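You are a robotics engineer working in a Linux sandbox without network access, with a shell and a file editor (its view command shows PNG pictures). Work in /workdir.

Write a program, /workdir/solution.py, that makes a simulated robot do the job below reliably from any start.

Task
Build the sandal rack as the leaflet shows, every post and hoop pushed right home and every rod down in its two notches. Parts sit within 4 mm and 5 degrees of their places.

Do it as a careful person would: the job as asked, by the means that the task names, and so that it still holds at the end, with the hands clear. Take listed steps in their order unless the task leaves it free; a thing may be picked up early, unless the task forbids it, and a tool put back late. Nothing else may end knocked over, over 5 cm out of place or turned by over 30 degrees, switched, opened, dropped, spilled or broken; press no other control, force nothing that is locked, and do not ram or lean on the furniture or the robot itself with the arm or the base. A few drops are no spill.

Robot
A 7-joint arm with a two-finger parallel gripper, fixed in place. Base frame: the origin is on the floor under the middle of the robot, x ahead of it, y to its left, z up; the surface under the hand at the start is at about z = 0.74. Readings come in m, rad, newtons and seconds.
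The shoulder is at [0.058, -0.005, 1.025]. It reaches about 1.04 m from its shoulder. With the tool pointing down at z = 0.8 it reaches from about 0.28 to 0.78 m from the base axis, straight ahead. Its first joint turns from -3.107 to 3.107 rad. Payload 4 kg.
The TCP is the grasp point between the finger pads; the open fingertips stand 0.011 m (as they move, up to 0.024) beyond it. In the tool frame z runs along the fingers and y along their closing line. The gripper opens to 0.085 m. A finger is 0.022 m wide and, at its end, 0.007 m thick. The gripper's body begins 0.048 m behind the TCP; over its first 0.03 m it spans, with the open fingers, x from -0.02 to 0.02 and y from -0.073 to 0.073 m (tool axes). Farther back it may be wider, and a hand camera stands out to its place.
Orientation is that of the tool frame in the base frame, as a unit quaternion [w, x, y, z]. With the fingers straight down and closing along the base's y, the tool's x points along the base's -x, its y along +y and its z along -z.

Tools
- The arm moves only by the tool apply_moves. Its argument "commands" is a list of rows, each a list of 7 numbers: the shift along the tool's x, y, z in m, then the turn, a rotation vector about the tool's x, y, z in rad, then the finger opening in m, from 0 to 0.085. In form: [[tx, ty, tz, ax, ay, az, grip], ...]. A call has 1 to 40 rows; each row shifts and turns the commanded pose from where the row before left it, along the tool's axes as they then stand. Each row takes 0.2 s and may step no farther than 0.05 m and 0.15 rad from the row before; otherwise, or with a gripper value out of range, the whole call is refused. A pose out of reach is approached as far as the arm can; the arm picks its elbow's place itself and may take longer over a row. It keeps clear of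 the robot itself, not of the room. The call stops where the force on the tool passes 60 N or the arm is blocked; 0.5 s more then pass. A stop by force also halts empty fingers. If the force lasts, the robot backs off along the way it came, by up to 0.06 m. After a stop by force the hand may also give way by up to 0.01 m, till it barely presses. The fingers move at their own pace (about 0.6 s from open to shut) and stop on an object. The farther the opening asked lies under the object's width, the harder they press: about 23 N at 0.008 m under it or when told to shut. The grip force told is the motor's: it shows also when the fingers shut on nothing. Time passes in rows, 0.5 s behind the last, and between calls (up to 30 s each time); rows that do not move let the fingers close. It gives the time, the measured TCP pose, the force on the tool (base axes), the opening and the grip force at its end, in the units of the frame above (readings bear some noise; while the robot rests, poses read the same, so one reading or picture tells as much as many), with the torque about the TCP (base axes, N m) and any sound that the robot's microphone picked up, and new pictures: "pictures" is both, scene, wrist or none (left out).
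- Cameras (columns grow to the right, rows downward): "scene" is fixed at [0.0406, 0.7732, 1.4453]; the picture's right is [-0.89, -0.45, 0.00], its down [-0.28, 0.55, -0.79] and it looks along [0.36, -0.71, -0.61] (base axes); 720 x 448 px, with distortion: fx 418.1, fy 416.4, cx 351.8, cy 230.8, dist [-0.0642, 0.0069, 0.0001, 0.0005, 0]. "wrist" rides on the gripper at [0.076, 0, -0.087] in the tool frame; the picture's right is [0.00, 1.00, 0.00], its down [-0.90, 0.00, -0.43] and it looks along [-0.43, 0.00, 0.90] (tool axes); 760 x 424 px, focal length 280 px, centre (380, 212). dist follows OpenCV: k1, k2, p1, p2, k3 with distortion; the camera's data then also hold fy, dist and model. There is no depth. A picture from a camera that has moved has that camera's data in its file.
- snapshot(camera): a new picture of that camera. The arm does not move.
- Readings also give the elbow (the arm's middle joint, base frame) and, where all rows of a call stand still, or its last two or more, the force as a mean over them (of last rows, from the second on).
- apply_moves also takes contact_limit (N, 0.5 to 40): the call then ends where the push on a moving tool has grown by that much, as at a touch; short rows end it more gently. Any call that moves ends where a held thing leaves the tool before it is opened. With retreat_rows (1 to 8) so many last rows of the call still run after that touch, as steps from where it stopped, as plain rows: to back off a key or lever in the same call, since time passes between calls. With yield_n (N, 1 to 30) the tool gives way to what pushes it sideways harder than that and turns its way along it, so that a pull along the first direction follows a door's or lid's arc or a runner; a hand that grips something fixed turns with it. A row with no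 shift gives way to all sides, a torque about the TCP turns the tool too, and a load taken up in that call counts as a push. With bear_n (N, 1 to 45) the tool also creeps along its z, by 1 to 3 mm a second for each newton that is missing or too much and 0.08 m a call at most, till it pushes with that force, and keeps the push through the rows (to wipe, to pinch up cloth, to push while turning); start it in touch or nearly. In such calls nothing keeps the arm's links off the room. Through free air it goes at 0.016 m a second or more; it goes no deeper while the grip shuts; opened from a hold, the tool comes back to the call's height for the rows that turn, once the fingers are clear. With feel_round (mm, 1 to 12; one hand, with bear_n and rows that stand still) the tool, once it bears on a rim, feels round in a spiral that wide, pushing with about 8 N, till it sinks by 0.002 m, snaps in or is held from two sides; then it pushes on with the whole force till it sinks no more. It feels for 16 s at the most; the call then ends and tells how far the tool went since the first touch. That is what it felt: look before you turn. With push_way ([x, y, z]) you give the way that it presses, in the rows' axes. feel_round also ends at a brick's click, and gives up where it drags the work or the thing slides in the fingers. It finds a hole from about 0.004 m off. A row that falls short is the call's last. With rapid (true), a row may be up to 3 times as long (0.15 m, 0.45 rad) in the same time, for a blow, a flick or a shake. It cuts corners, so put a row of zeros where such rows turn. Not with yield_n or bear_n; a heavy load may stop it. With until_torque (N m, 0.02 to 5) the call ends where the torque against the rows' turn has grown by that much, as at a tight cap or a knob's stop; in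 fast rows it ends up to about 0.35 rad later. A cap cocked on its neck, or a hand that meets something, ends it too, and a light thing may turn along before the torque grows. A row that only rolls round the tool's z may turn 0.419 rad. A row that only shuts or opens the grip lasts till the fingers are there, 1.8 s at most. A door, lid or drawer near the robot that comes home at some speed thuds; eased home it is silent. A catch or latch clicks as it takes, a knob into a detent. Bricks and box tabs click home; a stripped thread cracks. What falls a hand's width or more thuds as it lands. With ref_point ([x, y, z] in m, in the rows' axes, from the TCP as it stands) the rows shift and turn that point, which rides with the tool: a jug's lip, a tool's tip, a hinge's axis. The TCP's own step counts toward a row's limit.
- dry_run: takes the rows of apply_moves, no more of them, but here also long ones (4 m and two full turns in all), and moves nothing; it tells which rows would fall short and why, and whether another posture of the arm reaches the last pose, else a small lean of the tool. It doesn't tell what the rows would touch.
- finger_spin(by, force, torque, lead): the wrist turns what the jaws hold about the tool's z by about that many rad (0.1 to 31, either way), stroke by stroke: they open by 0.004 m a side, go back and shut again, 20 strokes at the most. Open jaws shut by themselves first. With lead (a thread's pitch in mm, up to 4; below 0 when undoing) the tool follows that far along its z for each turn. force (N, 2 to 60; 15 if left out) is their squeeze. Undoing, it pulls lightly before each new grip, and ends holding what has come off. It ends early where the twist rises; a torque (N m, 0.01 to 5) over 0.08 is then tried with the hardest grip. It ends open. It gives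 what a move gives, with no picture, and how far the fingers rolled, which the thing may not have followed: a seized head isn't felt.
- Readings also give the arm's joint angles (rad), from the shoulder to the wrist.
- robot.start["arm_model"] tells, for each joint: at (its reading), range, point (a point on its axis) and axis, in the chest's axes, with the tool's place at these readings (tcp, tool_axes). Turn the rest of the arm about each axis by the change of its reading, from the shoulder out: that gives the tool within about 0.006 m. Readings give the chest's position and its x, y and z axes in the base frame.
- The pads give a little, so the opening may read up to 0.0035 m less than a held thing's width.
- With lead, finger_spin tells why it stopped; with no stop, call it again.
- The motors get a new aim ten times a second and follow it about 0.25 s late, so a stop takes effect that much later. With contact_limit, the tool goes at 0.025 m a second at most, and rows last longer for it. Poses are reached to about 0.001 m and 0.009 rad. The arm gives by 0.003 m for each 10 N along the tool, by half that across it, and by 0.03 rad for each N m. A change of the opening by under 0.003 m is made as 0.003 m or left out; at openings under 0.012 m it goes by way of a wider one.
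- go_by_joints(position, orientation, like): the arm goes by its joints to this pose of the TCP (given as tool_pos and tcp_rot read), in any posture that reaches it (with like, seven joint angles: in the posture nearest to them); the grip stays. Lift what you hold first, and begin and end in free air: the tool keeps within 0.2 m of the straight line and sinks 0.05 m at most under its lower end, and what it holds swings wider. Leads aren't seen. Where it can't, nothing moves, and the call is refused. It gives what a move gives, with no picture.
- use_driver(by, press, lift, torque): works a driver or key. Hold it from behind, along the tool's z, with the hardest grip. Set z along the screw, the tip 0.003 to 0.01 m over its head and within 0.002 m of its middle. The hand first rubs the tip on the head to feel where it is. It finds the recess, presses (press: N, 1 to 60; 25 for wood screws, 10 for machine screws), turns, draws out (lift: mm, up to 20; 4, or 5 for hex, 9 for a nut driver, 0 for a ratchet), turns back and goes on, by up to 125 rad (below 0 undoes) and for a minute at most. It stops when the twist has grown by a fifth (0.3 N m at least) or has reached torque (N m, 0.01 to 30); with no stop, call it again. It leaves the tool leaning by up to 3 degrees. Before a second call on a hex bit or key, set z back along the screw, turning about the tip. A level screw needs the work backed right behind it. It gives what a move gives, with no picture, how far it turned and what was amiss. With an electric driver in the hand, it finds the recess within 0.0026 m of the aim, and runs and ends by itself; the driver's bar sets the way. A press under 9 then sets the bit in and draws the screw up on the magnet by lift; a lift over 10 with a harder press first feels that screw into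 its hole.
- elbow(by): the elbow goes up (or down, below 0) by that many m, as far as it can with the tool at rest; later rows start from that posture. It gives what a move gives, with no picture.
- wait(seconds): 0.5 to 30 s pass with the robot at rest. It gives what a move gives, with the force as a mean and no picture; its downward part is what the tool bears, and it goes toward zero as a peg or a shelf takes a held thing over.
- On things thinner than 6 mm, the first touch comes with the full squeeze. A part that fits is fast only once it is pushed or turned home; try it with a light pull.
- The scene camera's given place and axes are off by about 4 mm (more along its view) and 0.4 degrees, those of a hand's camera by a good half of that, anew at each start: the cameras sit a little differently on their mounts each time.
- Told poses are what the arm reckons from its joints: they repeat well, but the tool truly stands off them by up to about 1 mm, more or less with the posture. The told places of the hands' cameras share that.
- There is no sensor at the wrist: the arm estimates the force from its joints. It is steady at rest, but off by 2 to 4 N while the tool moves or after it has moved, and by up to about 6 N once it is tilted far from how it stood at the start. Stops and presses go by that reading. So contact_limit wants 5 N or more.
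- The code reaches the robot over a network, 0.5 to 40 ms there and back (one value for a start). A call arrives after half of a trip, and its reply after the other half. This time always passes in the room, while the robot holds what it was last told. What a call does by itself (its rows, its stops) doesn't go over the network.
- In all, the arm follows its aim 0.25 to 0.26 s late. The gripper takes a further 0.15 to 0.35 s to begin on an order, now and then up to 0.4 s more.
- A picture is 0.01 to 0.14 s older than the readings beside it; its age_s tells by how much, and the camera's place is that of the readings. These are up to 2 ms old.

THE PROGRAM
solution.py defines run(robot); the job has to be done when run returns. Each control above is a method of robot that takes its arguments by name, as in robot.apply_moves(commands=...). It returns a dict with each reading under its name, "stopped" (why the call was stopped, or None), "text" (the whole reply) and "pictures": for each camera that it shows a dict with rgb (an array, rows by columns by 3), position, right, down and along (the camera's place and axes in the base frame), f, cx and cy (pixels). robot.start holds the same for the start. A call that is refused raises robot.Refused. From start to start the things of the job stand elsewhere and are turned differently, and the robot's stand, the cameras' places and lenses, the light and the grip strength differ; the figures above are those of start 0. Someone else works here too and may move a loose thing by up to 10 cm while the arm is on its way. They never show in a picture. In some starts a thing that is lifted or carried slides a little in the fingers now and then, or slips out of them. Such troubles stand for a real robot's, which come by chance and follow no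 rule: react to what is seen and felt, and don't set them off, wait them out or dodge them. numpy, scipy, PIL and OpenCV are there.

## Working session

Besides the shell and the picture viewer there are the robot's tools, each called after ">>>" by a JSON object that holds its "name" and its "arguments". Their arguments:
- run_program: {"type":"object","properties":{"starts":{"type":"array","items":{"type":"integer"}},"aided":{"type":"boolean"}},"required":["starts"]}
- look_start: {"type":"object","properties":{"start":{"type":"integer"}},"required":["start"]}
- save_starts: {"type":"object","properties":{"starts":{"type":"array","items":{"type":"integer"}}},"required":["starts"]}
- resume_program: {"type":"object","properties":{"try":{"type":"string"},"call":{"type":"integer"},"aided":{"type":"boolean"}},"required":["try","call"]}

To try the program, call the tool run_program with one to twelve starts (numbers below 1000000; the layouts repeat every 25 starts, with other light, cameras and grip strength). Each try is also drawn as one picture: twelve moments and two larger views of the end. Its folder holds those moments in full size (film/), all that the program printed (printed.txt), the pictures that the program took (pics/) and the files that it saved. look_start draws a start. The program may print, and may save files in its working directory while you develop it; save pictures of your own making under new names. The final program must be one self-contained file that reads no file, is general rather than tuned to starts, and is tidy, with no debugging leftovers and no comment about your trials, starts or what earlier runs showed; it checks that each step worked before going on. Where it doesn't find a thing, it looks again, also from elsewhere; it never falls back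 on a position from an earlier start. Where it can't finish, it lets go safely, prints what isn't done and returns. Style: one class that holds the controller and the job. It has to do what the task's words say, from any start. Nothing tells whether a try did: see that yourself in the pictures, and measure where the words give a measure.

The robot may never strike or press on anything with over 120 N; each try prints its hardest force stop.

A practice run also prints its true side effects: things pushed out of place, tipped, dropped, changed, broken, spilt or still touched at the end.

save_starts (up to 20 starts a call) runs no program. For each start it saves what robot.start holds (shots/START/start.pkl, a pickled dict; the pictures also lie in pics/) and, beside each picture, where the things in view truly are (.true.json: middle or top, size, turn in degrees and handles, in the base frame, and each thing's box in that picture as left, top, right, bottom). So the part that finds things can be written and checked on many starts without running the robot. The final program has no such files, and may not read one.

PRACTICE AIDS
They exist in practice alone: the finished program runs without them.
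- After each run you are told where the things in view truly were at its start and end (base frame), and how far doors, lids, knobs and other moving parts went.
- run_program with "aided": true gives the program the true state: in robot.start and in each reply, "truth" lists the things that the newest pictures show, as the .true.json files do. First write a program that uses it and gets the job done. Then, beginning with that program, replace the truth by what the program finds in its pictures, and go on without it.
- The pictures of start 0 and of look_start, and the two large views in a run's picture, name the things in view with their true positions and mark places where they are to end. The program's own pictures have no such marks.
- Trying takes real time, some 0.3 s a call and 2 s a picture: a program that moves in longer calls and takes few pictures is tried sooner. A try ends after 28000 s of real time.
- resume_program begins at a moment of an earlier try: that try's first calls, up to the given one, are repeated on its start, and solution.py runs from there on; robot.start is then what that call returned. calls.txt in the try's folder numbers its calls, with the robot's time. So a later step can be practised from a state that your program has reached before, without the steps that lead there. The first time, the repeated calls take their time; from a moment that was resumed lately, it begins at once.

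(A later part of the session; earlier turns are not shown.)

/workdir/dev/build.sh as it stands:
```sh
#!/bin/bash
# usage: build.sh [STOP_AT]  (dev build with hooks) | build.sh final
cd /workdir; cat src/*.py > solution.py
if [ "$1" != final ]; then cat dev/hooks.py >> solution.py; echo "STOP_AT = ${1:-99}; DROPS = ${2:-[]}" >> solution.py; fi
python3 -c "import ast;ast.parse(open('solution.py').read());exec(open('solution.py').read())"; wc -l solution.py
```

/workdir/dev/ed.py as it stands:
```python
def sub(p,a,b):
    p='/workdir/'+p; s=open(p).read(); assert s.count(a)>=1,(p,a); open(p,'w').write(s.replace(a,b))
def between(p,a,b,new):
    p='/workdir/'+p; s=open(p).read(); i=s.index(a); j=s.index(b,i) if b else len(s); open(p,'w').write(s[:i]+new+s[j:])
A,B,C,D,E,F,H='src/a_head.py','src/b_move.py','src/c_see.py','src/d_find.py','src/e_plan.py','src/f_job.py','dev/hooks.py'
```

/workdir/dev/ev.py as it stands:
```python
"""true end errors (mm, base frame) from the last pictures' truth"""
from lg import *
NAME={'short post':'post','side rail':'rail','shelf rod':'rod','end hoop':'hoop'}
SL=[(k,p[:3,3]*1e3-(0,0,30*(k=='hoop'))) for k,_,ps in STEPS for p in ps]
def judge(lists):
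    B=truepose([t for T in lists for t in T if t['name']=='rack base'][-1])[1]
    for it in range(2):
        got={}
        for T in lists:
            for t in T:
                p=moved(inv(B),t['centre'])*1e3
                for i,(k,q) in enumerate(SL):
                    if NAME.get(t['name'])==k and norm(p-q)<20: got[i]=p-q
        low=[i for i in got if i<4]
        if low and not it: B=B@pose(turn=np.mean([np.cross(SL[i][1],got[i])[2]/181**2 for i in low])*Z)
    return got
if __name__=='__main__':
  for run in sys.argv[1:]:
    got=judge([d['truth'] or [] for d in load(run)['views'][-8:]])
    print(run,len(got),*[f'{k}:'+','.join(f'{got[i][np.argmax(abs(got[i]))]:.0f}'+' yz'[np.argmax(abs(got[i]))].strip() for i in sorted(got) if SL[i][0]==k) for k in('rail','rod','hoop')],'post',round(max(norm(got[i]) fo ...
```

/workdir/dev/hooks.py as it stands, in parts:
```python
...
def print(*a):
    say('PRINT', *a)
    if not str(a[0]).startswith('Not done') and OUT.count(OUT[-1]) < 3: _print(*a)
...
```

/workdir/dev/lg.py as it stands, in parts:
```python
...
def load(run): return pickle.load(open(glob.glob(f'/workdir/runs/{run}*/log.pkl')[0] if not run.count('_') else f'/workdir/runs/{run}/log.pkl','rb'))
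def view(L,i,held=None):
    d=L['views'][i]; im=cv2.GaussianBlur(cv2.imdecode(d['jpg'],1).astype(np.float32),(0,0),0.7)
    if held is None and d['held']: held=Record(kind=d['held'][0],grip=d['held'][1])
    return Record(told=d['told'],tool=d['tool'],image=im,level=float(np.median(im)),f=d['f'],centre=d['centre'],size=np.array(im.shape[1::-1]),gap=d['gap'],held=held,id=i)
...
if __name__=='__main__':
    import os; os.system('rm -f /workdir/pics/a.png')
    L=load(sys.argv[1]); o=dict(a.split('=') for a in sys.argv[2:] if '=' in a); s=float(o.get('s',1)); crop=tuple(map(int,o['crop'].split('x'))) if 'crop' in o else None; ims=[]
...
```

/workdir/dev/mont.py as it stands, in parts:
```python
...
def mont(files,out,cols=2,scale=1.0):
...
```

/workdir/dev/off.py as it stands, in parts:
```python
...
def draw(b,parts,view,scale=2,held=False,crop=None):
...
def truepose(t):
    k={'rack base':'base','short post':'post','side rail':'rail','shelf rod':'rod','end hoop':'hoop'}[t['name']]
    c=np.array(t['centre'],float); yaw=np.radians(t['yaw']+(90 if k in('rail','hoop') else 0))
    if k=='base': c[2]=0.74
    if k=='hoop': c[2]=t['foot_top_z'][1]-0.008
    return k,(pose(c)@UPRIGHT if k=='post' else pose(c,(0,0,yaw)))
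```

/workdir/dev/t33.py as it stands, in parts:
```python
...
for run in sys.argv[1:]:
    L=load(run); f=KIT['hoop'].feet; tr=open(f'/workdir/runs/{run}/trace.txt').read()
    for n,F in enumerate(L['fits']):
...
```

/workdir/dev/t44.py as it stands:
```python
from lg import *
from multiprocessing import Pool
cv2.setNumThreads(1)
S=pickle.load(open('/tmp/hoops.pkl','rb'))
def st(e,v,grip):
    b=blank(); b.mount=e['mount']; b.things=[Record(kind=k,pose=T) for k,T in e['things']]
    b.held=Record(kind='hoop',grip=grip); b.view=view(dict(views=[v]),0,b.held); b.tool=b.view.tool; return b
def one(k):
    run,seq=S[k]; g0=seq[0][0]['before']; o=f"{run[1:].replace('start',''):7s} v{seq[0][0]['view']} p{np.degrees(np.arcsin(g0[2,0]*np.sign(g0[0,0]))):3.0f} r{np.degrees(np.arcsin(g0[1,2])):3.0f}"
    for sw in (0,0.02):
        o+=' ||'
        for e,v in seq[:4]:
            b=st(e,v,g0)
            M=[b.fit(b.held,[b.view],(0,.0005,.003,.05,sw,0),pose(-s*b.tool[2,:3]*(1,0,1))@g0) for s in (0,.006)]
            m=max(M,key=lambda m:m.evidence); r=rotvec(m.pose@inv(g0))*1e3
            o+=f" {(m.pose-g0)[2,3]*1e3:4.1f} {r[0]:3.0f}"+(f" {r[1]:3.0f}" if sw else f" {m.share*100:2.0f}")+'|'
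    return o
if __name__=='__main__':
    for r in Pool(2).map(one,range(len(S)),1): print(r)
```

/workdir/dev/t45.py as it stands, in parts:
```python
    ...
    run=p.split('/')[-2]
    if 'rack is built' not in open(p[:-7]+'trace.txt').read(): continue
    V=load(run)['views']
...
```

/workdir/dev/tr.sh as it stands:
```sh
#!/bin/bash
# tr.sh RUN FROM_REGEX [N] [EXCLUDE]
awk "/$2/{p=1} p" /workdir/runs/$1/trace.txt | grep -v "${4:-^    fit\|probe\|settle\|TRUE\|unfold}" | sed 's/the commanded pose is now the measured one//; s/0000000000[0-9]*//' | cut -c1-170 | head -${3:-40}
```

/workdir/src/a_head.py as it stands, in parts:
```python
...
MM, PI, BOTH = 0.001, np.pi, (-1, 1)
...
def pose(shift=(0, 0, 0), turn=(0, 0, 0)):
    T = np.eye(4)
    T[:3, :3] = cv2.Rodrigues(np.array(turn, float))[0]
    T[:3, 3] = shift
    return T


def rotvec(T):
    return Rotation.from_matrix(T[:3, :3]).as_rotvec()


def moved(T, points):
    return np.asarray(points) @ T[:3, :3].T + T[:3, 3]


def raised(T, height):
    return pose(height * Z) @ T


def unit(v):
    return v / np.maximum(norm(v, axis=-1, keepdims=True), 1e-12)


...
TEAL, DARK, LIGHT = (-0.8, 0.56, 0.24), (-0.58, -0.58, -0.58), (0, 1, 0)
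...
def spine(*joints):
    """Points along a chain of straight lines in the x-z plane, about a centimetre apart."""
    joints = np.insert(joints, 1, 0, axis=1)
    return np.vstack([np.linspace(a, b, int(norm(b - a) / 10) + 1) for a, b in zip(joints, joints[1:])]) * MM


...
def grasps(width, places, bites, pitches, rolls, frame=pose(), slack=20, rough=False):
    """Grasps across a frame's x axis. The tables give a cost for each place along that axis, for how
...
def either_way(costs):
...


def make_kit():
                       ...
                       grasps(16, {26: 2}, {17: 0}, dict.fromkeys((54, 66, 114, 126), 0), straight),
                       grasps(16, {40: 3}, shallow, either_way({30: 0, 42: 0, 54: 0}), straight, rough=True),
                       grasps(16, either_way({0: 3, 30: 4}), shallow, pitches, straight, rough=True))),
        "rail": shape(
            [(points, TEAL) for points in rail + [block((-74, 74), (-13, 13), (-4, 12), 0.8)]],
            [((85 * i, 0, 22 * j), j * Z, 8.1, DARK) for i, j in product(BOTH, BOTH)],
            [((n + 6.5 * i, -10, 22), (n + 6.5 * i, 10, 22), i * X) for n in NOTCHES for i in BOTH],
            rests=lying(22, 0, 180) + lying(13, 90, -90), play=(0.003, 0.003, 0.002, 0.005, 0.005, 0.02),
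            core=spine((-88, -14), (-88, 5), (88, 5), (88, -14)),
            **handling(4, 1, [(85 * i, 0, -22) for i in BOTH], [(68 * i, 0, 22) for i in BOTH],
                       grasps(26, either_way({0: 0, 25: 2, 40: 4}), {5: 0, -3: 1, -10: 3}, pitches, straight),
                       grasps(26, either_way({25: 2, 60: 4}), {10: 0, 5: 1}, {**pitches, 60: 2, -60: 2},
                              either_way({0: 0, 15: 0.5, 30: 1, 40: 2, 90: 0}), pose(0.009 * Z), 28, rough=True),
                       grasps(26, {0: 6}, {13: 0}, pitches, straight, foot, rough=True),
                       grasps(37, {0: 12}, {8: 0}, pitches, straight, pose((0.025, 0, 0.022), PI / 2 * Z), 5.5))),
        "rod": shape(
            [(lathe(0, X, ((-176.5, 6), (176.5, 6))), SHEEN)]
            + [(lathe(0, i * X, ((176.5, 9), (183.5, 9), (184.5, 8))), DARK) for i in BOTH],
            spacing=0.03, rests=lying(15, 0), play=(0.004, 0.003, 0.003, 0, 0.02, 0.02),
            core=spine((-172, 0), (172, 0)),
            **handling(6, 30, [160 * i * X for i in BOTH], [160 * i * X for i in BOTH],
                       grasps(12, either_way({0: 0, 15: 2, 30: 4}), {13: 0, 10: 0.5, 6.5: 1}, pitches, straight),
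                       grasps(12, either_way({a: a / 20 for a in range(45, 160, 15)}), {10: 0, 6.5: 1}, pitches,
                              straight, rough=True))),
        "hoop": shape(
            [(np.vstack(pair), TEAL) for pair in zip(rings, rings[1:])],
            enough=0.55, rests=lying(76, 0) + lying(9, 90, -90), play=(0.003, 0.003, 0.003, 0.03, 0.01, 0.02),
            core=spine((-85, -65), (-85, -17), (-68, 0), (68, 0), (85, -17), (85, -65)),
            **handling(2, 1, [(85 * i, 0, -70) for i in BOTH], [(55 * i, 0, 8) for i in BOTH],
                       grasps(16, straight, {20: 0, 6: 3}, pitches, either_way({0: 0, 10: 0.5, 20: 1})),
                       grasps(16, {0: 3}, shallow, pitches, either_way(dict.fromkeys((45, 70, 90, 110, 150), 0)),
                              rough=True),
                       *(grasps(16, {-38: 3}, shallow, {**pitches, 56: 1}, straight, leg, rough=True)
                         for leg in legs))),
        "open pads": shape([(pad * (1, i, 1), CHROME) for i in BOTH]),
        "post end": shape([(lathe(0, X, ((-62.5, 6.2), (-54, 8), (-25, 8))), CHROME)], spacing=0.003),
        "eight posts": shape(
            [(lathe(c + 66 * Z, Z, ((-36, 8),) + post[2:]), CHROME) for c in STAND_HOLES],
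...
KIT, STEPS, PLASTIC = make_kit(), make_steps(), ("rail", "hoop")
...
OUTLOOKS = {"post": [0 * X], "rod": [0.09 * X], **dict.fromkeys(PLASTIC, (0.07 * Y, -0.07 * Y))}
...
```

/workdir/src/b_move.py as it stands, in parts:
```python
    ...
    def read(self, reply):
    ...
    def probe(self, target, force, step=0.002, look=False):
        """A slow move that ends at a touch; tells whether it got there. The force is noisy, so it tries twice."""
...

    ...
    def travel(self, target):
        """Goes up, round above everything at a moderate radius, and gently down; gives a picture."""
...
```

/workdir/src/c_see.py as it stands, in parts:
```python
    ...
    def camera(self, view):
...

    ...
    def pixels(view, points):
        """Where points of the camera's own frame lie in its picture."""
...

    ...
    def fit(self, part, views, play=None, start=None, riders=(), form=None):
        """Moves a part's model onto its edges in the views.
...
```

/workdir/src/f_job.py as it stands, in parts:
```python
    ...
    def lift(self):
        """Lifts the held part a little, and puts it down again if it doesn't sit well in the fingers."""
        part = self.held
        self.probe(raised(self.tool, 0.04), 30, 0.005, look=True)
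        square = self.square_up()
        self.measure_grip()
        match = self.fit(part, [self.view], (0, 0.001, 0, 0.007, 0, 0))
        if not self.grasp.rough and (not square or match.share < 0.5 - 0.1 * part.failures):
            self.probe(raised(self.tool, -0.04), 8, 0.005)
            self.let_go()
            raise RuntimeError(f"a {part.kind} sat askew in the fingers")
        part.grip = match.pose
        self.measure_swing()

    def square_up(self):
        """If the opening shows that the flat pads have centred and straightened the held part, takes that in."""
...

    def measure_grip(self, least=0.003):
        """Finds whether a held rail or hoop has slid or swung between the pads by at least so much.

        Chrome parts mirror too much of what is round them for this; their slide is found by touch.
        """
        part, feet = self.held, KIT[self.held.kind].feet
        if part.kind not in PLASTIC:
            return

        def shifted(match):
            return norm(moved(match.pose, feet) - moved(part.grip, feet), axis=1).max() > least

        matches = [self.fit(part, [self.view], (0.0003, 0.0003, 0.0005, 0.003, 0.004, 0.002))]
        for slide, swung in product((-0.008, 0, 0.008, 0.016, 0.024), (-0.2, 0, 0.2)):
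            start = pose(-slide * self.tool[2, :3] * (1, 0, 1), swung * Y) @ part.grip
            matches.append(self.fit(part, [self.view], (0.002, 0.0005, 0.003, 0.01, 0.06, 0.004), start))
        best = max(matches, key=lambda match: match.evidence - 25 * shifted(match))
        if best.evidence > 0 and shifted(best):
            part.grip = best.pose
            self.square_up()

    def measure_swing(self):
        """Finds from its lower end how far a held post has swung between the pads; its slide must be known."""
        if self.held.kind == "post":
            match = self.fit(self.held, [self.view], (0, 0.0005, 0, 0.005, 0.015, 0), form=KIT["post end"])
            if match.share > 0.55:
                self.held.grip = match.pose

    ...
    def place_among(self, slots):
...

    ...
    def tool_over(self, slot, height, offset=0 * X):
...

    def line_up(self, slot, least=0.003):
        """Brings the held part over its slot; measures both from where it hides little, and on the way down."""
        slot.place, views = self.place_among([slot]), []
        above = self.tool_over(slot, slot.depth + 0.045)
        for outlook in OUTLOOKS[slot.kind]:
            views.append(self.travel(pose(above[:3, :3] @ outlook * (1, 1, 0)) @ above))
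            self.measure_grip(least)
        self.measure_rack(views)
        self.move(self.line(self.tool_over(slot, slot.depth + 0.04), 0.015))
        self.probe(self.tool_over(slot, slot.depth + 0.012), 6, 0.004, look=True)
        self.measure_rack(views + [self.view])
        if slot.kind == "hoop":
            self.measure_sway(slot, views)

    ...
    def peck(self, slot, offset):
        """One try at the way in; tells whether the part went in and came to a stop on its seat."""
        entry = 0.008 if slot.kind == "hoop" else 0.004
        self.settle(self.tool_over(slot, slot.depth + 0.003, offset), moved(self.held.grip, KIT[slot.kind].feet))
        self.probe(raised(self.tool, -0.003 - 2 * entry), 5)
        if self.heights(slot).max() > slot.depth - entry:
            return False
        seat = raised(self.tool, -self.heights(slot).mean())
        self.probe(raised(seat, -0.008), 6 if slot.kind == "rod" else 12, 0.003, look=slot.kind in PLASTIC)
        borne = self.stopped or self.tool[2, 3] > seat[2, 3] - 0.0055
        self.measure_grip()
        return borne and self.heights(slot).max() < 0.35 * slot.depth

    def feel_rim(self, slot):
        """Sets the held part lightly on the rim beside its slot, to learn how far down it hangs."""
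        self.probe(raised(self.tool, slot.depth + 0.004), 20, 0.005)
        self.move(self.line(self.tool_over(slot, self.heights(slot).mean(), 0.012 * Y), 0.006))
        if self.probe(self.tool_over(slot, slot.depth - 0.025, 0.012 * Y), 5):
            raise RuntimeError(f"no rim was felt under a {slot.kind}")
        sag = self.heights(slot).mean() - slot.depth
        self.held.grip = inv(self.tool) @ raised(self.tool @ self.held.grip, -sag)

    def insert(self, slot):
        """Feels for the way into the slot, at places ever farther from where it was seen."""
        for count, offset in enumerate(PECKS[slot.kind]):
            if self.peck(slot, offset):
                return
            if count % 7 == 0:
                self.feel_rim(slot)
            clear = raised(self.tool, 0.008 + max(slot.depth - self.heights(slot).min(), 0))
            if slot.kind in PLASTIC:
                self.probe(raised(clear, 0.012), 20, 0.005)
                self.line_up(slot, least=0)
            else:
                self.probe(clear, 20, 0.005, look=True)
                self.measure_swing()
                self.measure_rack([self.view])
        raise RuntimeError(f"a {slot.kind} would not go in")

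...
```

```bash
cd /workdir/dev; cat > t46.py <<'EOF'
"""measured (final survey) vs true errors along base x"""
from ev import *
from multiprocessing import Pool
def one(p):
    run=p.split('/')[-2]
    if 'rack is built' not in open(p[:-7]+'trace.txt').read(): return ''
    L=load(run); V=L['views']
    got=judge([d['truth'] or [] for d in V[-12:]])
    n=max(i for i,F in enumerate(L['fits']) if F['kind']=='base'); B=L['fits'][n]['result'][0]
    Bt=truepose([t for d in V[-12:] for t in d['truth'] or [] if t['name']=='rack base'][-1])[1]
    if B[:3,0]@Bt[:3,0]<0: B=B@pose(turn=PI*Z)
    me={}
    for F in L['fits'][n+1:]:
        p=moved(inv(B),F['result'][0][:3,3])*1e3-(0,0,30*(F['kind']=='hoop'))
        for i,(k,q) in enumerate(SL):
            if k==F['kind'] and norm(p-q)<20: me[i]=p-q
    return ' '.join([run[1:].replace('start','')]+[f'{k}: '+' '.join((f'{me[i][0]:.1f}' if i in me else '?')+(f'({got[i][0]:.1f})' if i in got else '') for i in range(6,20) if SL[i][0]==k) for k in('rail','rod','hoop')])
if __name__=='__main__':
    for r in Pool(2).map(one,sorted(glob.glob(f'/workdir/runs/{sys.argv[1]}*/log.pkl')),1):
        if r: print(r)
EOF
python3 t46.py '02[2-9]'; ./tr.sh 024_start106 "SLOT 18" 60 "unfold\|TRUE"
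```

```text
22_20 rail: ?(-0.0) ?(-0.0) rod: -1.5(0.1) -0.5(-0.0) 0.3 0.2 -0.4 0.9(0.9) hoop: 0.1 -0.9
22_22 rail: ?(0.2) ?(0.8) rod: 0.3 0.8 -1.6 0.4(1.0) -0.8(0.9) -1.6(-1.0) hoop: -0.7 0.5
22_24 rail: ?(1.0) ?(-3.0) rod: 0.3(0.4) 1.5(1.0) 1.3 1.9(1.4) 1.5 2.8 hoop: 1.5 -3.1
22_5 rail: ?(-0.1) ?(0.1) rod: 1.0(-1.4) -1.8(-1.0) 0.2(0.4) -0.8 0.3 0.7 hoop: -0.0 0.1
23_12 rail: -0.9(-0.2) -0.5(-0.8) rod: -0.1(1.2) 0.1(-1.0) 0.7(-0.3) -2.1 -1.3 2.2 hoop: 0.2 0.0
23_7 rail: -0.1(-0.0) 1.6(1.0) rod: 0.5(1.4) -1.9(-1.0) 1.3(0.5) -0.9 -0.8 -1.3 hoop: 0.0 1.0
23_8 rail: 1.1(1.8) -1.4(0.2) rod: 1.5 0.6 -0.9(0.2) 0.6 2.5(3.0) 1.7(2.2) hoop: 1.5 -1.6
24_100 rail: -0.1(-0.0) 0.8(1.2) rod: -1.1(0.8) -2.1(0.0) -1.6(0.2) 0.3 0.3 0.5 hoop: -1.3 0.4
24_101 rail: 2.5(2.7) -2.2(-0.9) rod: 0.2(0.1) 0.3(1.0) 1.4(0.9) -2.0 0.9 0.5 hoop: 2.0 -1.6
24_102 rail: -0.2(-0.0) 0.1(0.3) rod: -0.7(0.4) -1.2(-0.0) -0.6 -1.1(-0.9) -0.0(0.3) -0.6(-0.4) hoop: 0.2 -0.8
24_103 rail: -0.3(-0.0) 0.5(0.1) rod: 0.7 -1.5(-0.9) 0.4(-0.1) -0.1 0.5 0.9(0.8) hoop: -1.3 0.3
24_104 rail: 0.7(-0.4) 1.2(2.4) rod: 0.8(0.6) 0.5(0.0) -0.8(-0.6) 0.7(0.6) 0.9 0.9 hoop: -0.8 1.4
24_105 rail: -0.0(0.6) 0.1(0.1) rod: 0.3(0.5) 0.2(1.0) 0.3(1.5) -1.2 1.4 0.0 hoop: -0.0 -0.3
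24_106 rail: 1.7(1.9) -1.6(-2.9) rod: 2.0(0.9) 1.5(1.2) 1.8 -2.7(-4.2) 1.8 1.9 hoop: 3.0 -2.4
24_107 rail: 3.2(3.0) -0.8(-3.0) rod: 0.6(1.4) 0.9(1.0) 0.1(0.6) -1.4 -1.7 -2.4 hoop: 0.0 -1.6
24_108 rail: -0.9(-0.1) 0.8(1.2) rod: 0.6(1.8) -1.0(0.0) -1.2(0.2) 0.7 -0.5(0.0) -0.4 hoop: -1.5 0.5
24_109 rail: -0.1(-0.0) -0.2(-0.0) rod: 0.4(1.3) -1.4(-0.0) -1.6 -0.1 -0.1 -0.4(-0.3) hoop: 0.2 0.2
24_110 rail: 0.8(0.2) 0.1(-0.2) rod: 0.6(-0.4) 1.1(1.0) 0.4 0.8 0.6 -0.3(-0.4) hoop: 0.3 -0.6
24_111 rail: -0.1(-1.2) -3.0(-0.7) rod: 0.4 1.0 0.4 0.1(-1.2) -0.7(-1.0) -0.5(-1.7) hoop: -0.3 0.1
SLOT 18 hoop call 337 view 158 t 1026.2
    plan [635.1 351.7 816.4] g 0.5  0.016 cost 1.8 tilt 10 [-0.1  1.  -0.9]
    probe 339 10 left [0.4 0.9 0.1] z 889.5 F [-0.7, -2.3, 2.1]  gap 0.0357
    fit 200 hoop [158] [0.3, -0.3, 0.1, -0.9, -7.1, -2.9] 0.93 256
    fit 201 hoop [8, 158, 158] [0.2, -0.2, 0.2, -1.1, -7.7, -3.0] 0.92 1334
    probe 340 8 left [ 0.5 -1.1  0.6] z 821.3 F [0.4, -2.9, 0.6]  gap 0.0357
    fit 202 hoop [159] [0.1, -0.2, 0.4, 0.2, -2.0, 1.0] 0.9 324
    probe 342 30 left [-0.2  0.6 -0.1] z 861.3 F [0.4, -0.7, 0.1]  gap 0.0156
    fit 203 hoop [160] [0.0, 0.3, -0.0, 8.3, 0.0, 0.0] 0.81 231
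    fit 204 base [161, 162] [0.0, 1.1, 0.0, 0.0, 0.0, -0.4] 0.52 243
    probe 346 6 left [0.3 0.4 0. ] z 1100.4 F [0.3, 1.5, 0.5]  gap 0.0156
    fit 205 base [161, 162, 163] [-0.1, -0.5, 0.0, 0.0, 0.0, 0.5] 0.47 237
    fit 206 rail [161, 162] [-0.0, 0.7, -0.6, 0.2, -0.0, -1.3] 0.74 254
  sway [ 0.7  0.2 -1.3]
    probe 347 6 left [-0.6 -0.4 -0.1] z 1091.3 F [1.4, 1.6, -0.3]  gap 0.0156
    settle 1 [[-0.3, -0.5, -0.4], [-0.3, -0.3, 0.3]]
    probe 348 5 left [ 0.3 -0.2 -0.3] z 1072.0 F [1.2, -0.3, 2.1]  gap 0.0156
    probe 349 12 left [0.2 0.1 7.3] z 1067.7 F [0.5, 0.7, 12.2]  gap 0.0156
    grip v 164 [0.6, -0.3, 1.3, -4.1, -37.5, -0.1] feet [[-1.9, 0.0, -1.9], [-2.0, 0.0, 4.4]]
  peck [-0. -0. -0.] [ 0.9 -4.8] True
    probe 350 8 left [ 0.3 -0.2 -1.9] z 1067.8 F [-0.9, 0.5, 8.7]  gap 0.0156
    probe 352 20 left [-0.2 -0.1 -5.6] z 1121.5 F [-1.0, -0.6, -2.6]  gap 0.036
    fit 207 base [165, 166] [-0.4, -2.0, 0.0, 0.0, 0.0, -0.4] 0.51 323
    fit 208 hoop [165, 166] [0.7, 2.8, 0.4, -13.3, 0.8, 0.4] 0.63 154
    fit 209 hoop [165, 166] [0.6, 2.8, -9.6, -8.1, -1.5, -0.1] 0.63 158
    fit 210 hoop [165, 166] [-1.3, 5.1, -12.2, -52.0, 9.0, -3.1] 0.37 -151
  inspect [2.9 0.6]
SLOT 19 hoop call 353 view 167 t 1084.0
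    plan [685.  351.7 816.3] g 0.5  0.016 cost 1.3 tilt 10 [-0.1  1.1 -1. ]
    probe 355 10 left [ 1.5 -1.2 -1.3] z 888.1 F [0.5, -2.5, 1.7]  gap 0.036
    fit 211 hoop [167] [0.3, -0.7, 0.2, -1.1, -10.3, -2.8] 0.94 263
    fit 212 hoop [8, 167, 167] [0.2, -0.5, 0.4, -1.1, -5.2, -2.7] 0.91 1287
    probe 356 8 left [0.2 1.4 0.1] z 820.8 F [-0.3, -1.4, 2.3]  gap 0.036
    fit 213 hoop [168] [0.1, 0.5, 0.4, -0.6, -9.8, 0.5] 0.9 330
    probe 358 30 left [ 0.7 -0.3  0.2] z 861.2 F [0.5, -0.2, 0.4]  gap 0.0156
    fit 214 hoop [169] [0.0, 0.2, -0.0, -4.4, 0.0, 0.0] 0.83 251
    probe 360 10 left [-0.2  0.6  0.3] z 1133.3 F [1.3, 0.6, 0.5]  gap 0.0156
    probe 362 10 left [-0.5 -0.4 -0.2] z 1132.8 F [-0.6, -1.3, 0.9]  gap 0.0156
    fit 215 base [170, 171] [0.0, 0.7, 0.0, 0.0, 0.0, -0.7] 0.6 571
    probe 364 6 left [ 0.   0.2 -0.3] z 1099.7 F [0.9, 0.0, 2.0]  gap 0.0156
    fit 216 base [170, 171, 172] [0.0, -0.0, 0.0, 0.0, 0.0, 0.1] 0.58 789
    fit 217 rail [170, 171] [-1.0, -4.2, -0.5, 0.1, 1.5, -0.4] 0.77 303
  sway [-4.3  0.1 -0.4]
    probe 365 6 left [-0.1 -0.8  0.4] z 1091.4 F [0.8, 0.6, 0.9]  gap 0.0156
    settle 2 [[-0.5, 0.5, 0.4], [-0.5, 0.4, -0.2]]
    probe 367 5 left [ 0.3 -0.1 -1.1] z 1071.0 F [-0.3, -0.4, 2.1]  gap 0.0156
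    probe 369 12 left [ 0.4 -0.2  7.8] z 1067.9 F [0.5, 0.3, 3.0] stop gap 0.0156
    grip v 174 [0.3, -0.2, 1.5, -5.9, -38.4, -0.1] feet [[-2.3, 0.2, -1.7], [-2.4, 0.2, 4.8]]
  peck [-0. -0. -0.] [ 1.7 -4.9] True
    probe 370 8 left [ 0.1 -0.3 -0.6] z 1069.3 F [-0.7, -1.5, -1.2]  gap 0.0156
    probe 372 20 left [-0.2 -0.2  0. ] z 1128.5 F [0.3, -0.2, 0.1]  gap 0.036
    fit 218 base [175, 176] [0.2, -0.8, 0.0, 0.0, 0.0, -1.6] 0.46 198
    fit 219 hoop [175, 176] [-0.3, -2.5, 0.6, -4.5, 8.1, -1.3] 0.67 204
    fit 220 hoop [175, 176] [-0.3, -2.4, -9.2, -6.7, 8.8, -1.3] 0.67 198
    fit 221 hoop [175, 176] [2.0, -1.3, -13.7, 9.5, -11.8, 2.6] 0.44 -64
  inspect [2.5 1. ]
    fit 222 base [182, 183, 184] [-0.5, 0.1, 0.0, 0.0, 0.0, 2.0] 0.55 1089
    fit 223 hoop [182, 183, 184] [0.3, 2.4, 0.1, -12.2, 0.5, 2.8] 0.63 155
    fit 224 hoop [182, 183, 184] [-0.7, -2.9, 0.2, 20.8, -6.9, -0.2] 0.75 337
    fit 225 rail [182, 183, 184] [0.3, 1.5, -0.0, -2.1, 2.8, 3.0] 0.59 173
```

```bash
cd /workdir/dev; cat > t47.py <<'EOF'
"""true x of rails / top rods over time"""
from ev import *
import re
for run in sys.argv[1:]:
    V=load(run)['views']; marks={int(v):s for s,v in re.findall(r'SLOT (\d+) \w+ call \d+ view (\d+)',open(f'/workdir/runs/{run}/trace.txt').read())}
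    print(run); last=None
    for i,d in enumerate(V):
        if i in marks: print(' S'+marks[i],end='')
        T=d['truth'] or []
        if not any(t['name']=='rack base' for t in T): continue
        got=judge([T]); s=' '.join(f'{got[k][0]:.0f}' if k in got and abs(got[k][2])<3 else '.' for k in (4,5,13,14,15,16,17,18,19)).replace('-0','0').rstrip('. ')
        if s!=last and 13 in got and 14 in got: print(f' v{i}{"h" if d["held"] else ""}[{s}]',end=''); last=s
    print()
EOF
python3 t47.py 024_start106 024_start107 024_start101 022_start24 024_start104 023_start8
```

```text
024_start106
 S0 S1 S2 S3 S4 S5 S6 S7 S8 S9 S10 S11 S12 S13 S14 v133h[0 -1 0 0] v134h[0 -1 -1 0] v135[0 -1 0 -1] S15 S16 v149[1 -2 2 -4] S17 v156[1 -2 3 -3 -4] S18 v164h[1 -2 3 -4 -4] v165[1 -2 3 -3 -4] S19 v173h[1 -2 2 -3 -4] v174h[1 -2 3 -3 -4] v175[1 -1 2 -3 -4]
024_start107
 S0 S1 S2 S3 S4 S4 S5 S6 S7 S8 S9 S10 S11 S12 S13 S14 S14 v151h[0 0 0 0] v152h[1 0 1 1] v153[0 0 0 0] S15 v160[1 -1 1 -1] S16 v164h[0 -1 0 -1] v167[0 -1 2 -2] S17 S17 v183[1 -1 2 -2] S18 v191h[0 -1 1 -2] v194h[0 -1 0 -1] v200h[0 -1 0 -2] v203h[0 -1 -1 -2] v206h[0 -1 0 -1] v212h[0 -1 -1 -2] v215h[1 0 3 2] v216h[0 -1 0 -1] v219h[-1 -2 -4 -4] v220h[0 -1 -1 -1] v223h[0 0 1 0] v224h[0 -1 0 -1] v227h[-1 -1 -1 -2] v228h[0 -1 0 -1] v231h[1 0 4 1] v232h[0 -1 1 -2] v235h[-1 -2 -2 -4] v236h[0 -1 0 -1] S18 S18 v272h[0 -1 0 -2] v277h[3 0 10 0] v280h[3 0 11 1] v281h[2 0 9 -1] S18 S18 v330h[3 0 10 0] S18 v344h[3 0 11 1] v345h[3 0 8 0] v346[2 0 7 -1] S18 v367h[0 -1 3 -4] v370h[1 0 5 -2] v372[1 -1 2 -4] S19 S19 v385h[0 -2 2 -5] v389h[1 -1 2 -4] v390[1 -1 5 -1] v393[0 -2 1 -5] v394[1 -1 3 -3]
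024_start101
 S0 S1 S2 S3 S4 S5 S5 S5 S6 S7 S8 S9 S10 S11 S12 S13 S14 S14 v161h[0 0 0 0] v163[1 0 1 0] S15 v167h[0 0 1 0] v170[1 -1 1 -1] S16 v177[1 -1 2 -3] S17 S17 S18 v201h[1 -1 3 -2] v202h[1 -1 2 -3] v203[2 -1 3 -1] S19 v211h[1 -1 2 -2] v213[1 -1 3 -1]
022_start24
 S0 S1 S2 S2 S3 S4 S5 S6 S6 S6 S7 S8 S9 S10 S11 S12 S12 S12 S13 S13 S14 S14 S14 v248h[0 -1 0] v260h[0 -1 0 1] v261h[0 -1 0 2] v262[0 -1 0 0] S15 v270[0 -1 0 0 1] S16 v277[1 -1 5 -3 3] S17 S17 v295[1 -2 5 -3 2] S18 S18 v318h[1 -2 4 -3 2] v319h[1 -2 4 -4 2] v320[1 -2 4 -3 2] S18 v332h[1 -2 4 -4 2] v336h[1 -2 4 -3 2] v337h[1 -2 4 -4 2] v338h[1 -2 3 -4 1] v339h[1 -2 4 -3 2] v342h[1 -2 4 -3 3] v343h[1 -2 4 -3 2] v344h[1 -2 2 -4 2] v345h[1 -2 2 -4 1] v346[1 -2 3 -3 1] S19 v350h[1 -2 2 -4 1] S19 v372h[1 -2 2 -3 1] v375h[1 -2 3 -3 2] v376h[1 -2 2 -3 1] v386h[1 -2 2 -3 2] v389h[1 -1 2 -3 2] v390h[1 -1 2 -2 2] v391h[1 -2 2 -3 1] v392h[1 -1 2 -3 1] v393h[1 -1 3 -2 2] v394h[1 -1 2 -2 1] v395h[1 -1 2 -3 1] v396h[1 -1 2 -2 2] v401h[0 -1 1 -3 1] v403[1 -1 1 -3 1]
024_start104
 S0 S1 S2 S3 S3 S3 S3 S4 S4 S5 S5 S6 S7 S8 S9 S10 S11 S12 S13 S14 v201h[1 0 1 1] v202h[1 0 1 0] S15 v210[0 0 0 0 1] v211[0 0 0 0] S16 v212[0 0 0 0 1] v217[0 0 -1 1 1] v218[0 0 -1 1] S17 v219[0 0 -1 1 1] S17 v233[0 0 -1 1 -1] v234[0 0 -1 1] S18 v235[0 0 -1 1 -1] v238h[0 0 -1 1] v240h[0 0 -1 1 -1] v241h[0 0 -1 0 -1] v242[0 0 0 1] S19 v244[0 0 0 1 0] v247h[0 0 0 1] v253h[0 1 0 1] v254h[0 0 0 1] v261h[1 1 2 4] v262[0 1 0 2] v264[0 1 0 2 1]
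023_start8
 S0 S1 S2 S3 S4 S5 S6 S6 S7 S7 S8 S9 S10 S10 S10 S10 S10 S11 S12 S13 S13 S13 S13 S13 S13 S14 S14 v276h[1 0 2 1] v277h[1 0 1 0] S15 v285[1 0 1 0 . . 1] S16 v292[1 0 2 -1 . 3 2] S17 S17 S18 v316h[2 0 3 -1 . 4 2] v317h[1 0 2 -1 . 3 2] S19 v332[1 0 2 0 . 3 2]
```

```bash
cd /workdir/dev; cat > tt.py <<'EOF'
from ed import *
between(F,'''    def measure_grip(self''','''    def measure_swing''','''    def measure_grip(self, views, least=0.003):
        """Finds whether the held part has shifted by at least so much: a rail slides or swings, a hoop slides or rolls.

        Chrome parts mirror too much of what is round them for this; their slide is found by touch.
        """
        part, feet = self.held, KIT[self.held.kind].feet
        if part.kind not in PLASTIC:
            return

        def shifted(match):
            return norm(moved(match.pose, feet) - moved(part.grip, feet), axis=1).max() > least

        axis, play = KIT[part.kind].pivot, KIT[part.kind].wobble
        matches = [self.fit(part, views, tuple(np.minimum(play, (0.0003, 0.0003, 0.0005, 0.003, 0.004, 0.002))))]
        for slide, turn in product((-0.008, 0, 0.008, 0.016, 0.024), (-0.2, 0, 0.2)):
            start = pose(-slide * self.tool[2, :3] * (1, 0, 1), turn * axis) @ part.grip
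            matches.append(self.fit(part, views, play, start))
        best = max(matches, key=lambda match: match.evidence - 25 * len(views) * shifted(match))
        if best.evidence > 0 and shifted(best):
            part.grip = best.pose
            self.square_up()

''')
sub(F,'self.measure_grip()','self.measure_grip([self.view])')
sub(F,'''        slot.place, views = self.place_among([slot]), []
        above = self.tool_over(slot, slot.depth + 0.045)
        for outlook in OUTLOOKS[slot.kind]:
            views.append(self.travel(pose(above[:3, :3] @ outlook * (1, 1, 0)) @ above))
            self.measure_grip(least)
''','''        slot.place = self.place_among([slot])
        above = self.tool_over(slot, slot.depth + 0.045)
        views = [self.travel(pose(above[:3, :3] @ outlook * (1, 1, 0)) @ above) for outlook in OUTLOOKS[slot.kind]]
        self.measure_grip(views, least)
''')
sub(F,'def line_up(self, slot, least=0.003)','def line_up(self, slot, least=0.002)')
sub(F,'''        self.probe(raised(seat, -0.008), 6 if slot.kind == "rod" else 12, 0.003, look=slot.kind in PLASTIC)
''','''        self.probe(raised(seat, 0 if slot.kind == "rod" else -0.008), 12, 0.003, look=slot.kind in PLASTIC)
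''')
sub(F,'''        """One try at the way in; tells whether the part went in and came to a stop on its seat."""''',
'''        """One try at the way in; tells whether the part got to its seat. A rod is only laid in, the rest is pushed."""''')
sub(F,'''            if count % 7 == 0:''','''            if count % 7 == 0 or slot.kind == "hoop":''')
sub(F,'''to learn how far down it hangs."""''','''to learn how far down it hangs and to level it."""''')
sub(A,'''            core=spine((-88, -14), (-88, 5), (88, 5), (88, -14)),
''','''            core=spine((-88, -14), (-88, 5), (88, 5), (88, -14)),
            pivot=Y, wobble=(0.002, 0.0005, 0.003, 0.01, 0.06, 0.004),
''')
sub(A,'''(85, -17), (85, -65)),
''','''(85, -17), (85, -65)),
            pivot=X, wobble=(0, 0.0005, 0.003, 0.05, 0, 0.01),
''')
sub(A,'''                       grasps(16, straight, {20: 0, 6: 3}, pitches, either_way({0: 0, 10: 0.5, 20: 1})),''',
'''                       grasps(16, straight, {20: 0, 6: 3}, {pitch: 3 * cost for pitch, cost in pitches.items()},
                              either_way({0: 0.5, 10: 0, 20: 0.5})),''')
EOF
python3 tt.py; ./build.sh; cat > t48.py <<'EOF'
from t44 import *
def one(k):
    run,seq=S[k]; g0=seq[0][0]['before']; o=f"{run[1:].replace('start',''):7s} v{seq[0][0]['view']} p{np.degrees(np.arcsin(g0[2,0]*np.sign(g0[0,0]))):3.0f} r{np.degrees(np.arcsin(g0[1,2])):3.0f}"
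    for least in (.002,0):
        b=st(*seq[2],g0); b.square_up=lambda:0
        b.measure_grip([view(dict(views=[seq[1][1]]),0,b.held),b.view],least)
        o+=' | '+('-' if b.held.grip is g0 else f"{(b.held.grip-g0)[2,3]*1e3:4.1f} {rotvec(b.held.grip@inv(g0))[0]*1e3:3.0f}")
    return f'{o:48s}'
if __name__=='__main__':
    R=Pool(2).map(one,range(len(S)),1)
    for i in range(0,len(R),3): print(*R[i:i+3])
    run,seq=[s for s in S if s[1][0][0]['view']==268][0]; g0=seq[0][0]['before']; ims=[]
    for n in (272,277,281,285):
        (e,v),(e2,v2)=[x for x in seq if x[0]['view'] in (n,n+1)]
        b=st(e2,v2,g0); b.square_up=lambda:0; V=[view(dict(views=[v]),0,b.held),b.view]; b.measure_grip(V,0); print(n,(b.held.grip-g0)[:3,3]*1e3,rotvec(b.held.grip@inv(g0))*1e3); g0=b.held.grip
        ims.append(draw(b,[(b.held,g0)],V[0],1.5,held=True)[:,380:740])
    mont(ims,'/workdir/pics/a.png',4)
EOF
OMP_NUM_THREADS=1 python3 t48.py
```

```text
1501 solution.py
22_13   v204 p -0 r 10 | - | -1.0  27            22_13   v228 p-12 r-10 |  5.7  58 |  5.7  58     22_20   v218 p -0 r 10 | - |  0.4 -23           
22_20   v280 p  0 r -0 |  4.2  18 |  4.2  18     22_22   v186 p  0 r  0 | - |  0.4  56            22_22   v231 p 12 r -0 | - |  3.1  58           
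22_24   v315 p 12 r 10 | - |  0.6  12            22_24   v332 p -0 r -0 | - |  2.1 -54            22_24   v368 p 12 r -0 |  4.8  63 |  4.8  63    
22_5    v260 p  0 r  0 | - | -0.0 -17            22_5    v323 p -0 r -0 | - |  1.3 -36            22_5    v367 p 12 r  0 |  1.6  56 |  1.6  56    
23_12   v253 p  0 r 10 |  2.6  67 |  2.6  67     23_12   v326 p -0 r -0 | - |  0.9  28            23_7    v184 p -0 r 10 | - |  0.4   5           
23_7    v194 p 12 r 10 | - | -0.0   4            23_8    v312 p  0 r  0 |  1.3  71 |  1.3  71     23_8    v322 p  0 r -0 | - |  0.4  66           
24_100  v170 p  0 r 10 | - | -0.6   2            24_100  v179 p  0 r  9 | - | -0.6   7            24_101  v197 p  0 r -0 |  0.4  70 |  0.4  70    
24_101  v207 p 12 r -0 |  2.3  60 |  2.3  60     24_102  v169 p  0 r 10 | -3.6  -0 | -3.6  -0     24_102  v178 p 12 r 10 |  5.0 -97 |  5.0 -97    
24_103  v154 p  0 r 10 | - |  0.9  20            24_103  v163 p 12 r 10 | - |  3.1 -96            24_104  v237 p -0 r 10 | - |  0.3  26           
24_104  v246 p 12 r 10 | - |  1.5  25            24_105  v190 p  0 r -0 | - |  0.5  12            24_105  v205 p -0 r 10 | - |  0.1  29           
24_106  v160 p  0 r 10 | - | -0.4  10            24_106  v169 p -0 r 10 | - | -0.6  -7            24_107  v187 p -0 r 10 |  0.1  39 |  0.1  39    
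24_107  v268 p 12 r 10 |  4.3 -107 |  4.3 -107   24_107  v339 p  0 r -0 | - |  0.9  -9            24_107  v363 p  0 r  0 |  0.5 -77 |  0.5 -77    
24_107  v385 p -0 r  0 | - |  0.4  -1            24_108  v172 p  0 r  0 | - | -0.1 -12            24_108  v186 p 12 r  0 |  1.0 -52 |  1.0 -52    
24_109  v215 p -0 r  0 | -6.1 -30 | -6.1 -30     24_109  v225 p -0 r -0 | -3.2  83 | -3.2  83     24_110  v167 p  0 r 10 | - | -0.5   4           
24_110  v177 p 12 r 10 | - |  0.2  11            24_111  v162 p  0 r  0 | - | -0.4   2            24_111  v172 p -0 r -0 | - |  1.3 -10           
272 [ 0.97  0.59 -1.25] [-91.6    3.09 -30.77]
277 [0. 0. 0.] [ 0. -0. -0.]
281 [0. 0. 0.] [ 0. -0. -0.]
285 [0. 0. 0.] [ 0. -0. -0.]
```

View /workdir/pics/a.png

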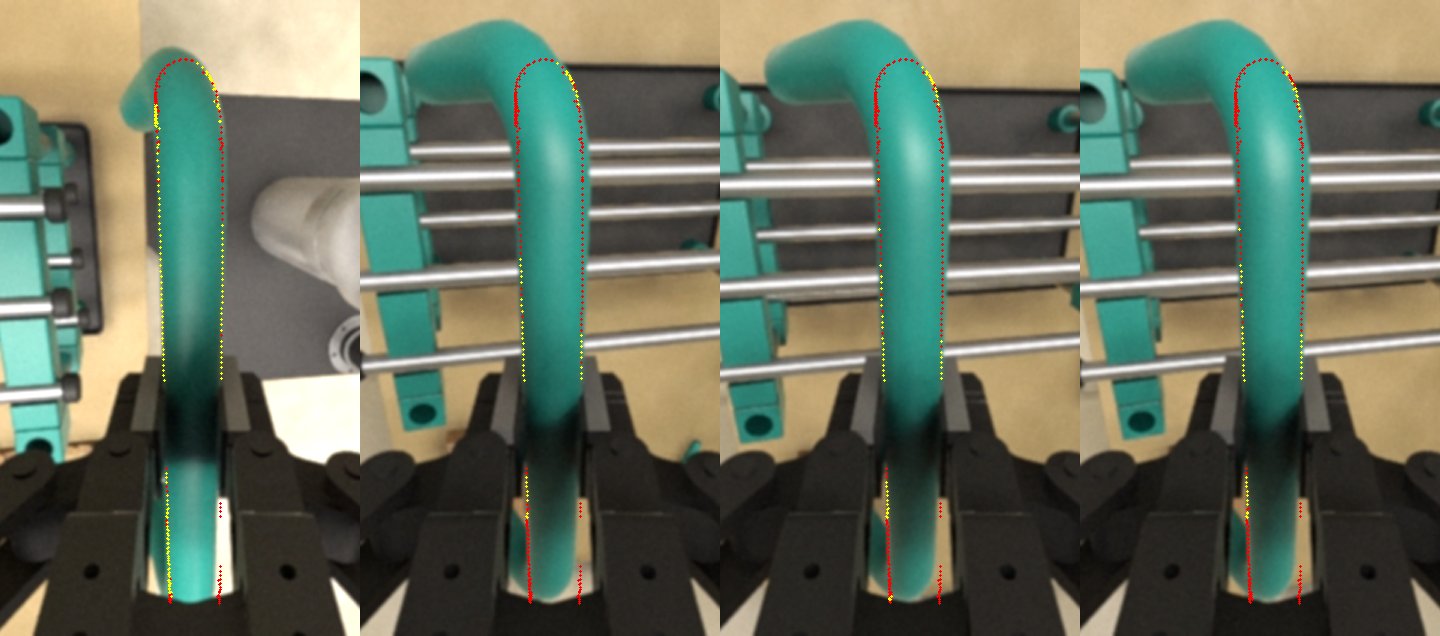

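```bash
cd /workdir/dev; cat > t49.py <<'EOF'
from t44 import *
def region(b,views,g0,sw=0):
    cue=np.min([b.cue(v,TEAL) for v in views],0); merit=2*cue[...,0]-cue[...,1]
    view=views[-1]; to=inv(b.camera(view))@view.tool; pts=np.array([p[::2] for p,_ in KIT['hoop'].solids])
    down=-unit(b.tool[2,:3]*(1,0,1))
    def G(x): return pose(x[0]*down+x[1]*Y)@g0@pose(turn=x[2]*X+x[3]*Y)
    def score(x):
        m=np.zeros(merit.shape,np.uint8)
        for s in b.pixels(view,moved(to@G(x),pts)): cv2.fillConvexPoly(m,cv2.convexHull((s*16).astype(np.int32)),1,shift=4)
        return merit[m>0].sum()
    x=np.zeros(4); s0=score(x); rg=np.random.default_rng(0)
    for size in .7**np.arange(11):
        x=max([x,*(x+rg.normal(size=(40,4))*size*(.01,.001,.25,sw))],key=score)
    return x,score(x)-s0,G(x)
def one(k):
    run,seq=S[k]; g0=seq[0][0]['before']; o=f"{run[1:].replace('start',''):7s} v{seq[0][0]['view']} p{np.degrees(np.arcsin(g0[2,0]*np.sign(g0[0,0]))):3.0f} r{np.degrees(np.arcsin(g0[1,2])):3.0f}"
    b=st(*seq[2],g0); V=[view(dict(views=[seq[i][1]]),0,b.held) for i in range(3)]
    for vs in (V[1:],):
        x,g,_=region(b,vs,g0); o+=f" | {x[0]*1e3:4.1f} {x[1]*1e3:4.1f} {x[2]*1e3*np.sign(g0[0,0]):3.0f} g{g:.0f}"
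    return f'{o:46s}'
if __name__=='__main__':
    t=time.time(); R=Pool(2).map(one,range(len(S)),1); print(time.time()-t)
    for i in range(0,len(R),3): print(*R[i:i+3])
EOF
OMP_NUM_THREADS=1 python3 t49.py
```

```text
multiprocessing.pool.RemoteTraceback: 
"""
Traceback (most recent call last):
  File "/workdir/dev/t49.py", line 19, in one
    x,g,_=region(b,vs,g0); o+=f" | {x[0]*1e3:4.1f} {x[1]*1e3:4.1f} {x[2]*1e3*np.sign(g0[0,0]):3.0f} g{g:.0f}"
          ~~~~~~^^^^^^^^^
  File "/workdir/dev/t49.py", line 4, in region
    view=views[-1]; to=inv(b.camera(view))@view.tool; pts=np.array([p[::2] for p,_ in KIT['hoop'].solids])
                                                          ~~~~~~~~^^^^^^^^^^^^^^^^^^^^^^^^^^^^^^^^^^^^^^^^
ValueError: setting an array element with a sequence. The requested array has an inhomogeneous shape after 1 dimensions. The detected shape was (13,) + inhomogeneous part.
"""

The above exception was the direct cause of the following exception:

Traceback (most recent call last):
  File "/workdir/dev/t49.py", line 22, in <module>
    t=time.time(); R=Pool(2).map(one,range(len(S)),1); print(time.time()-t)
                     ~~~~~~~~~~~^^^^^^^^^^^^^^^^^^^^^
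ValueError: setting an array element with a sequence. The requested array has an inhomogeneous shape after 1 dimensions. The detected shape was (13,) + inhomogeneous part.
```

```bash
cd /workdir/dev; sed -i "s/pts=np.array(\[p\[::2\] for p,_ in KIT\['hoop'\].solids\])/pts=[p for p,_ in KIT['hoop'].solids]/; s/for s in b.pixels(view,moved(to@G(x),pts)):/T=to@G(x)\n        for s in (b.pixels(view,moved(T,p)) for p in pts):/" t49.py; OMP_NUM_THREADS=1 python3 t49.py
```

```text
4.606755495071411
22_13   v204 p -0 r 10 |  0.4 -0.4  25 g247    22_13   v228 p-12 r-10 |  1.0 -0.4  -6 g154    22_20   v218 p -0 r 10 |  0.7 -0.2   8 g100   
22_20   v280 p  0 r -0 |  2.6 -0.2  22 g246    22_22   v186 p  0 r  0 |  1.3 -0.3   1 g151    22_22   v231 p 12 r -0 |  2.2 -0.1  -7 g82    
22_24   v315 p 12 r 10 |  1.6 -0.1   9 g131    22_24   v332 p -0 r -0 | -1.1 -0.6 -40 g248    22_24   v368 p 12 r -0 |  1.5 -0.1  22 g63    
22_5    v260 p  0 r  0 |  1.7 -0.2  30 g128    22_5    v323 p -0 r -0 |  2.1 -0.1   4 g113    22_5    v367 p 12 r  0 |  3.0 -0.0  21 g70    
23_12   v253 p  0 r 10 |  3.8  0.1  27 g194    23_12   v326 p -0 r -0 |  3.8 -0.2  28 g244    23_7    v184 p -0 r 10 |  1.1  0.1 -22 g53    
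23_7    v194 p 12 r 10 |  1.1  0.1 -26 g88     23_8    v312 p  0 r  0 |  1.7 -0.5  -2 g309    23_8    v322 p  0 r -0 |  2.9 -0.1  -1 g133   
24_100  v170 p  0 r 10 |  2.1 -0.1   0 g129    24_100  v179 p  0 r  9 |  1.0 -0.1 -27 g57     24_101  v197 p  0 r -0 |  1.6 -0.5  15 g383   
24_101  v207 p 12 r -0 |  3.6 -0.2  20 g184    24_102  v169 p  0 r 10 | -0.3 -0.1   2 g32     24_102  v178 p 12 r 10 |  4.3  0.3 -11 g211   
24_103  v154 p  0 r 10 |  3.5 -0.2  14 g220    24_103  v163 p 12 r 10 |  3.8  0.1 -21 g188    24_104  v237 p -0 r 10 |  2.3 -0.1  18 g143   
24_104  v246 p 12 r 10 |  2.1  0.2  -4 g152    24_105  v190 p  0 r -0 |  1.9 -0.3  28 g172    24_105  v205 p -0 r 10 |  1.1  0.1   8 g77    
24_106  v160 p  0 r 10 |  3.2  0.0  19 g187    24_106  v169 p -0 r 10 |  2.8  0.2 -24 g215    24_107  v187 p -0 r 10 |  0.7  0.3   3 g86    
24_107  v268 p 12 r 10 |  0.7  0.0  20 g36     24_107  v339 p  0 r -0 |  1.0  0.1   7 g27     24_107  v363 p  0 r  0 |  0.8 -0.0 -69 g83    
24_107  v385 p -0 r  0 |  0.4 -0.1  -4 g48     24_108  v172 p  0 r  0 |  1.1 -0.5  -6 g297    24_108  v186 p 12 r  0 |  2.2 -0.2  -3 g131   
24_109  v215 p -0 r  0 | -4.4 -0.2 -22 g288    24_109  v225 p -0 r -0 |  0.1 -0.0  22 g46     24_110  v167 p  0 r 10 |  1.7 -0.2  -4 g95    
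24_110  v177 p 12 r 10 |  0.7  0.3 -24 g75     24_111  v162 p  0 r  0 |  3.7 -0.4  -5 g299    24_111  v172 p -0 r -0 |  4.5 -0.1 -18 g218   
```

```bash
cd /workdir/dev; cat > t50.py <<'EOF'
from t44 import *
ims=[]
for r,n in (('109',215),('109',225),('100',179),('102',169)):
    run,seq=[s for s in S if s[1][0][0]['view']==n and s[0].endswith(r)][0]
    for e,v in seq[:3]:
        im=cv2.imdecode(v['jpg'],1)[:,:,::-1]; im=np.vstack([im[:90,325:435],im[340:,325:435]]); im=cv2.resize(im,None,fx=2.4,fy=2.4); im[::24,::3]=(255,0,255); ims.append(im)
mont(ims,'/workdir/pics/a.png',6)
EOF
python3 t50.py
```

```text
(no output)
```

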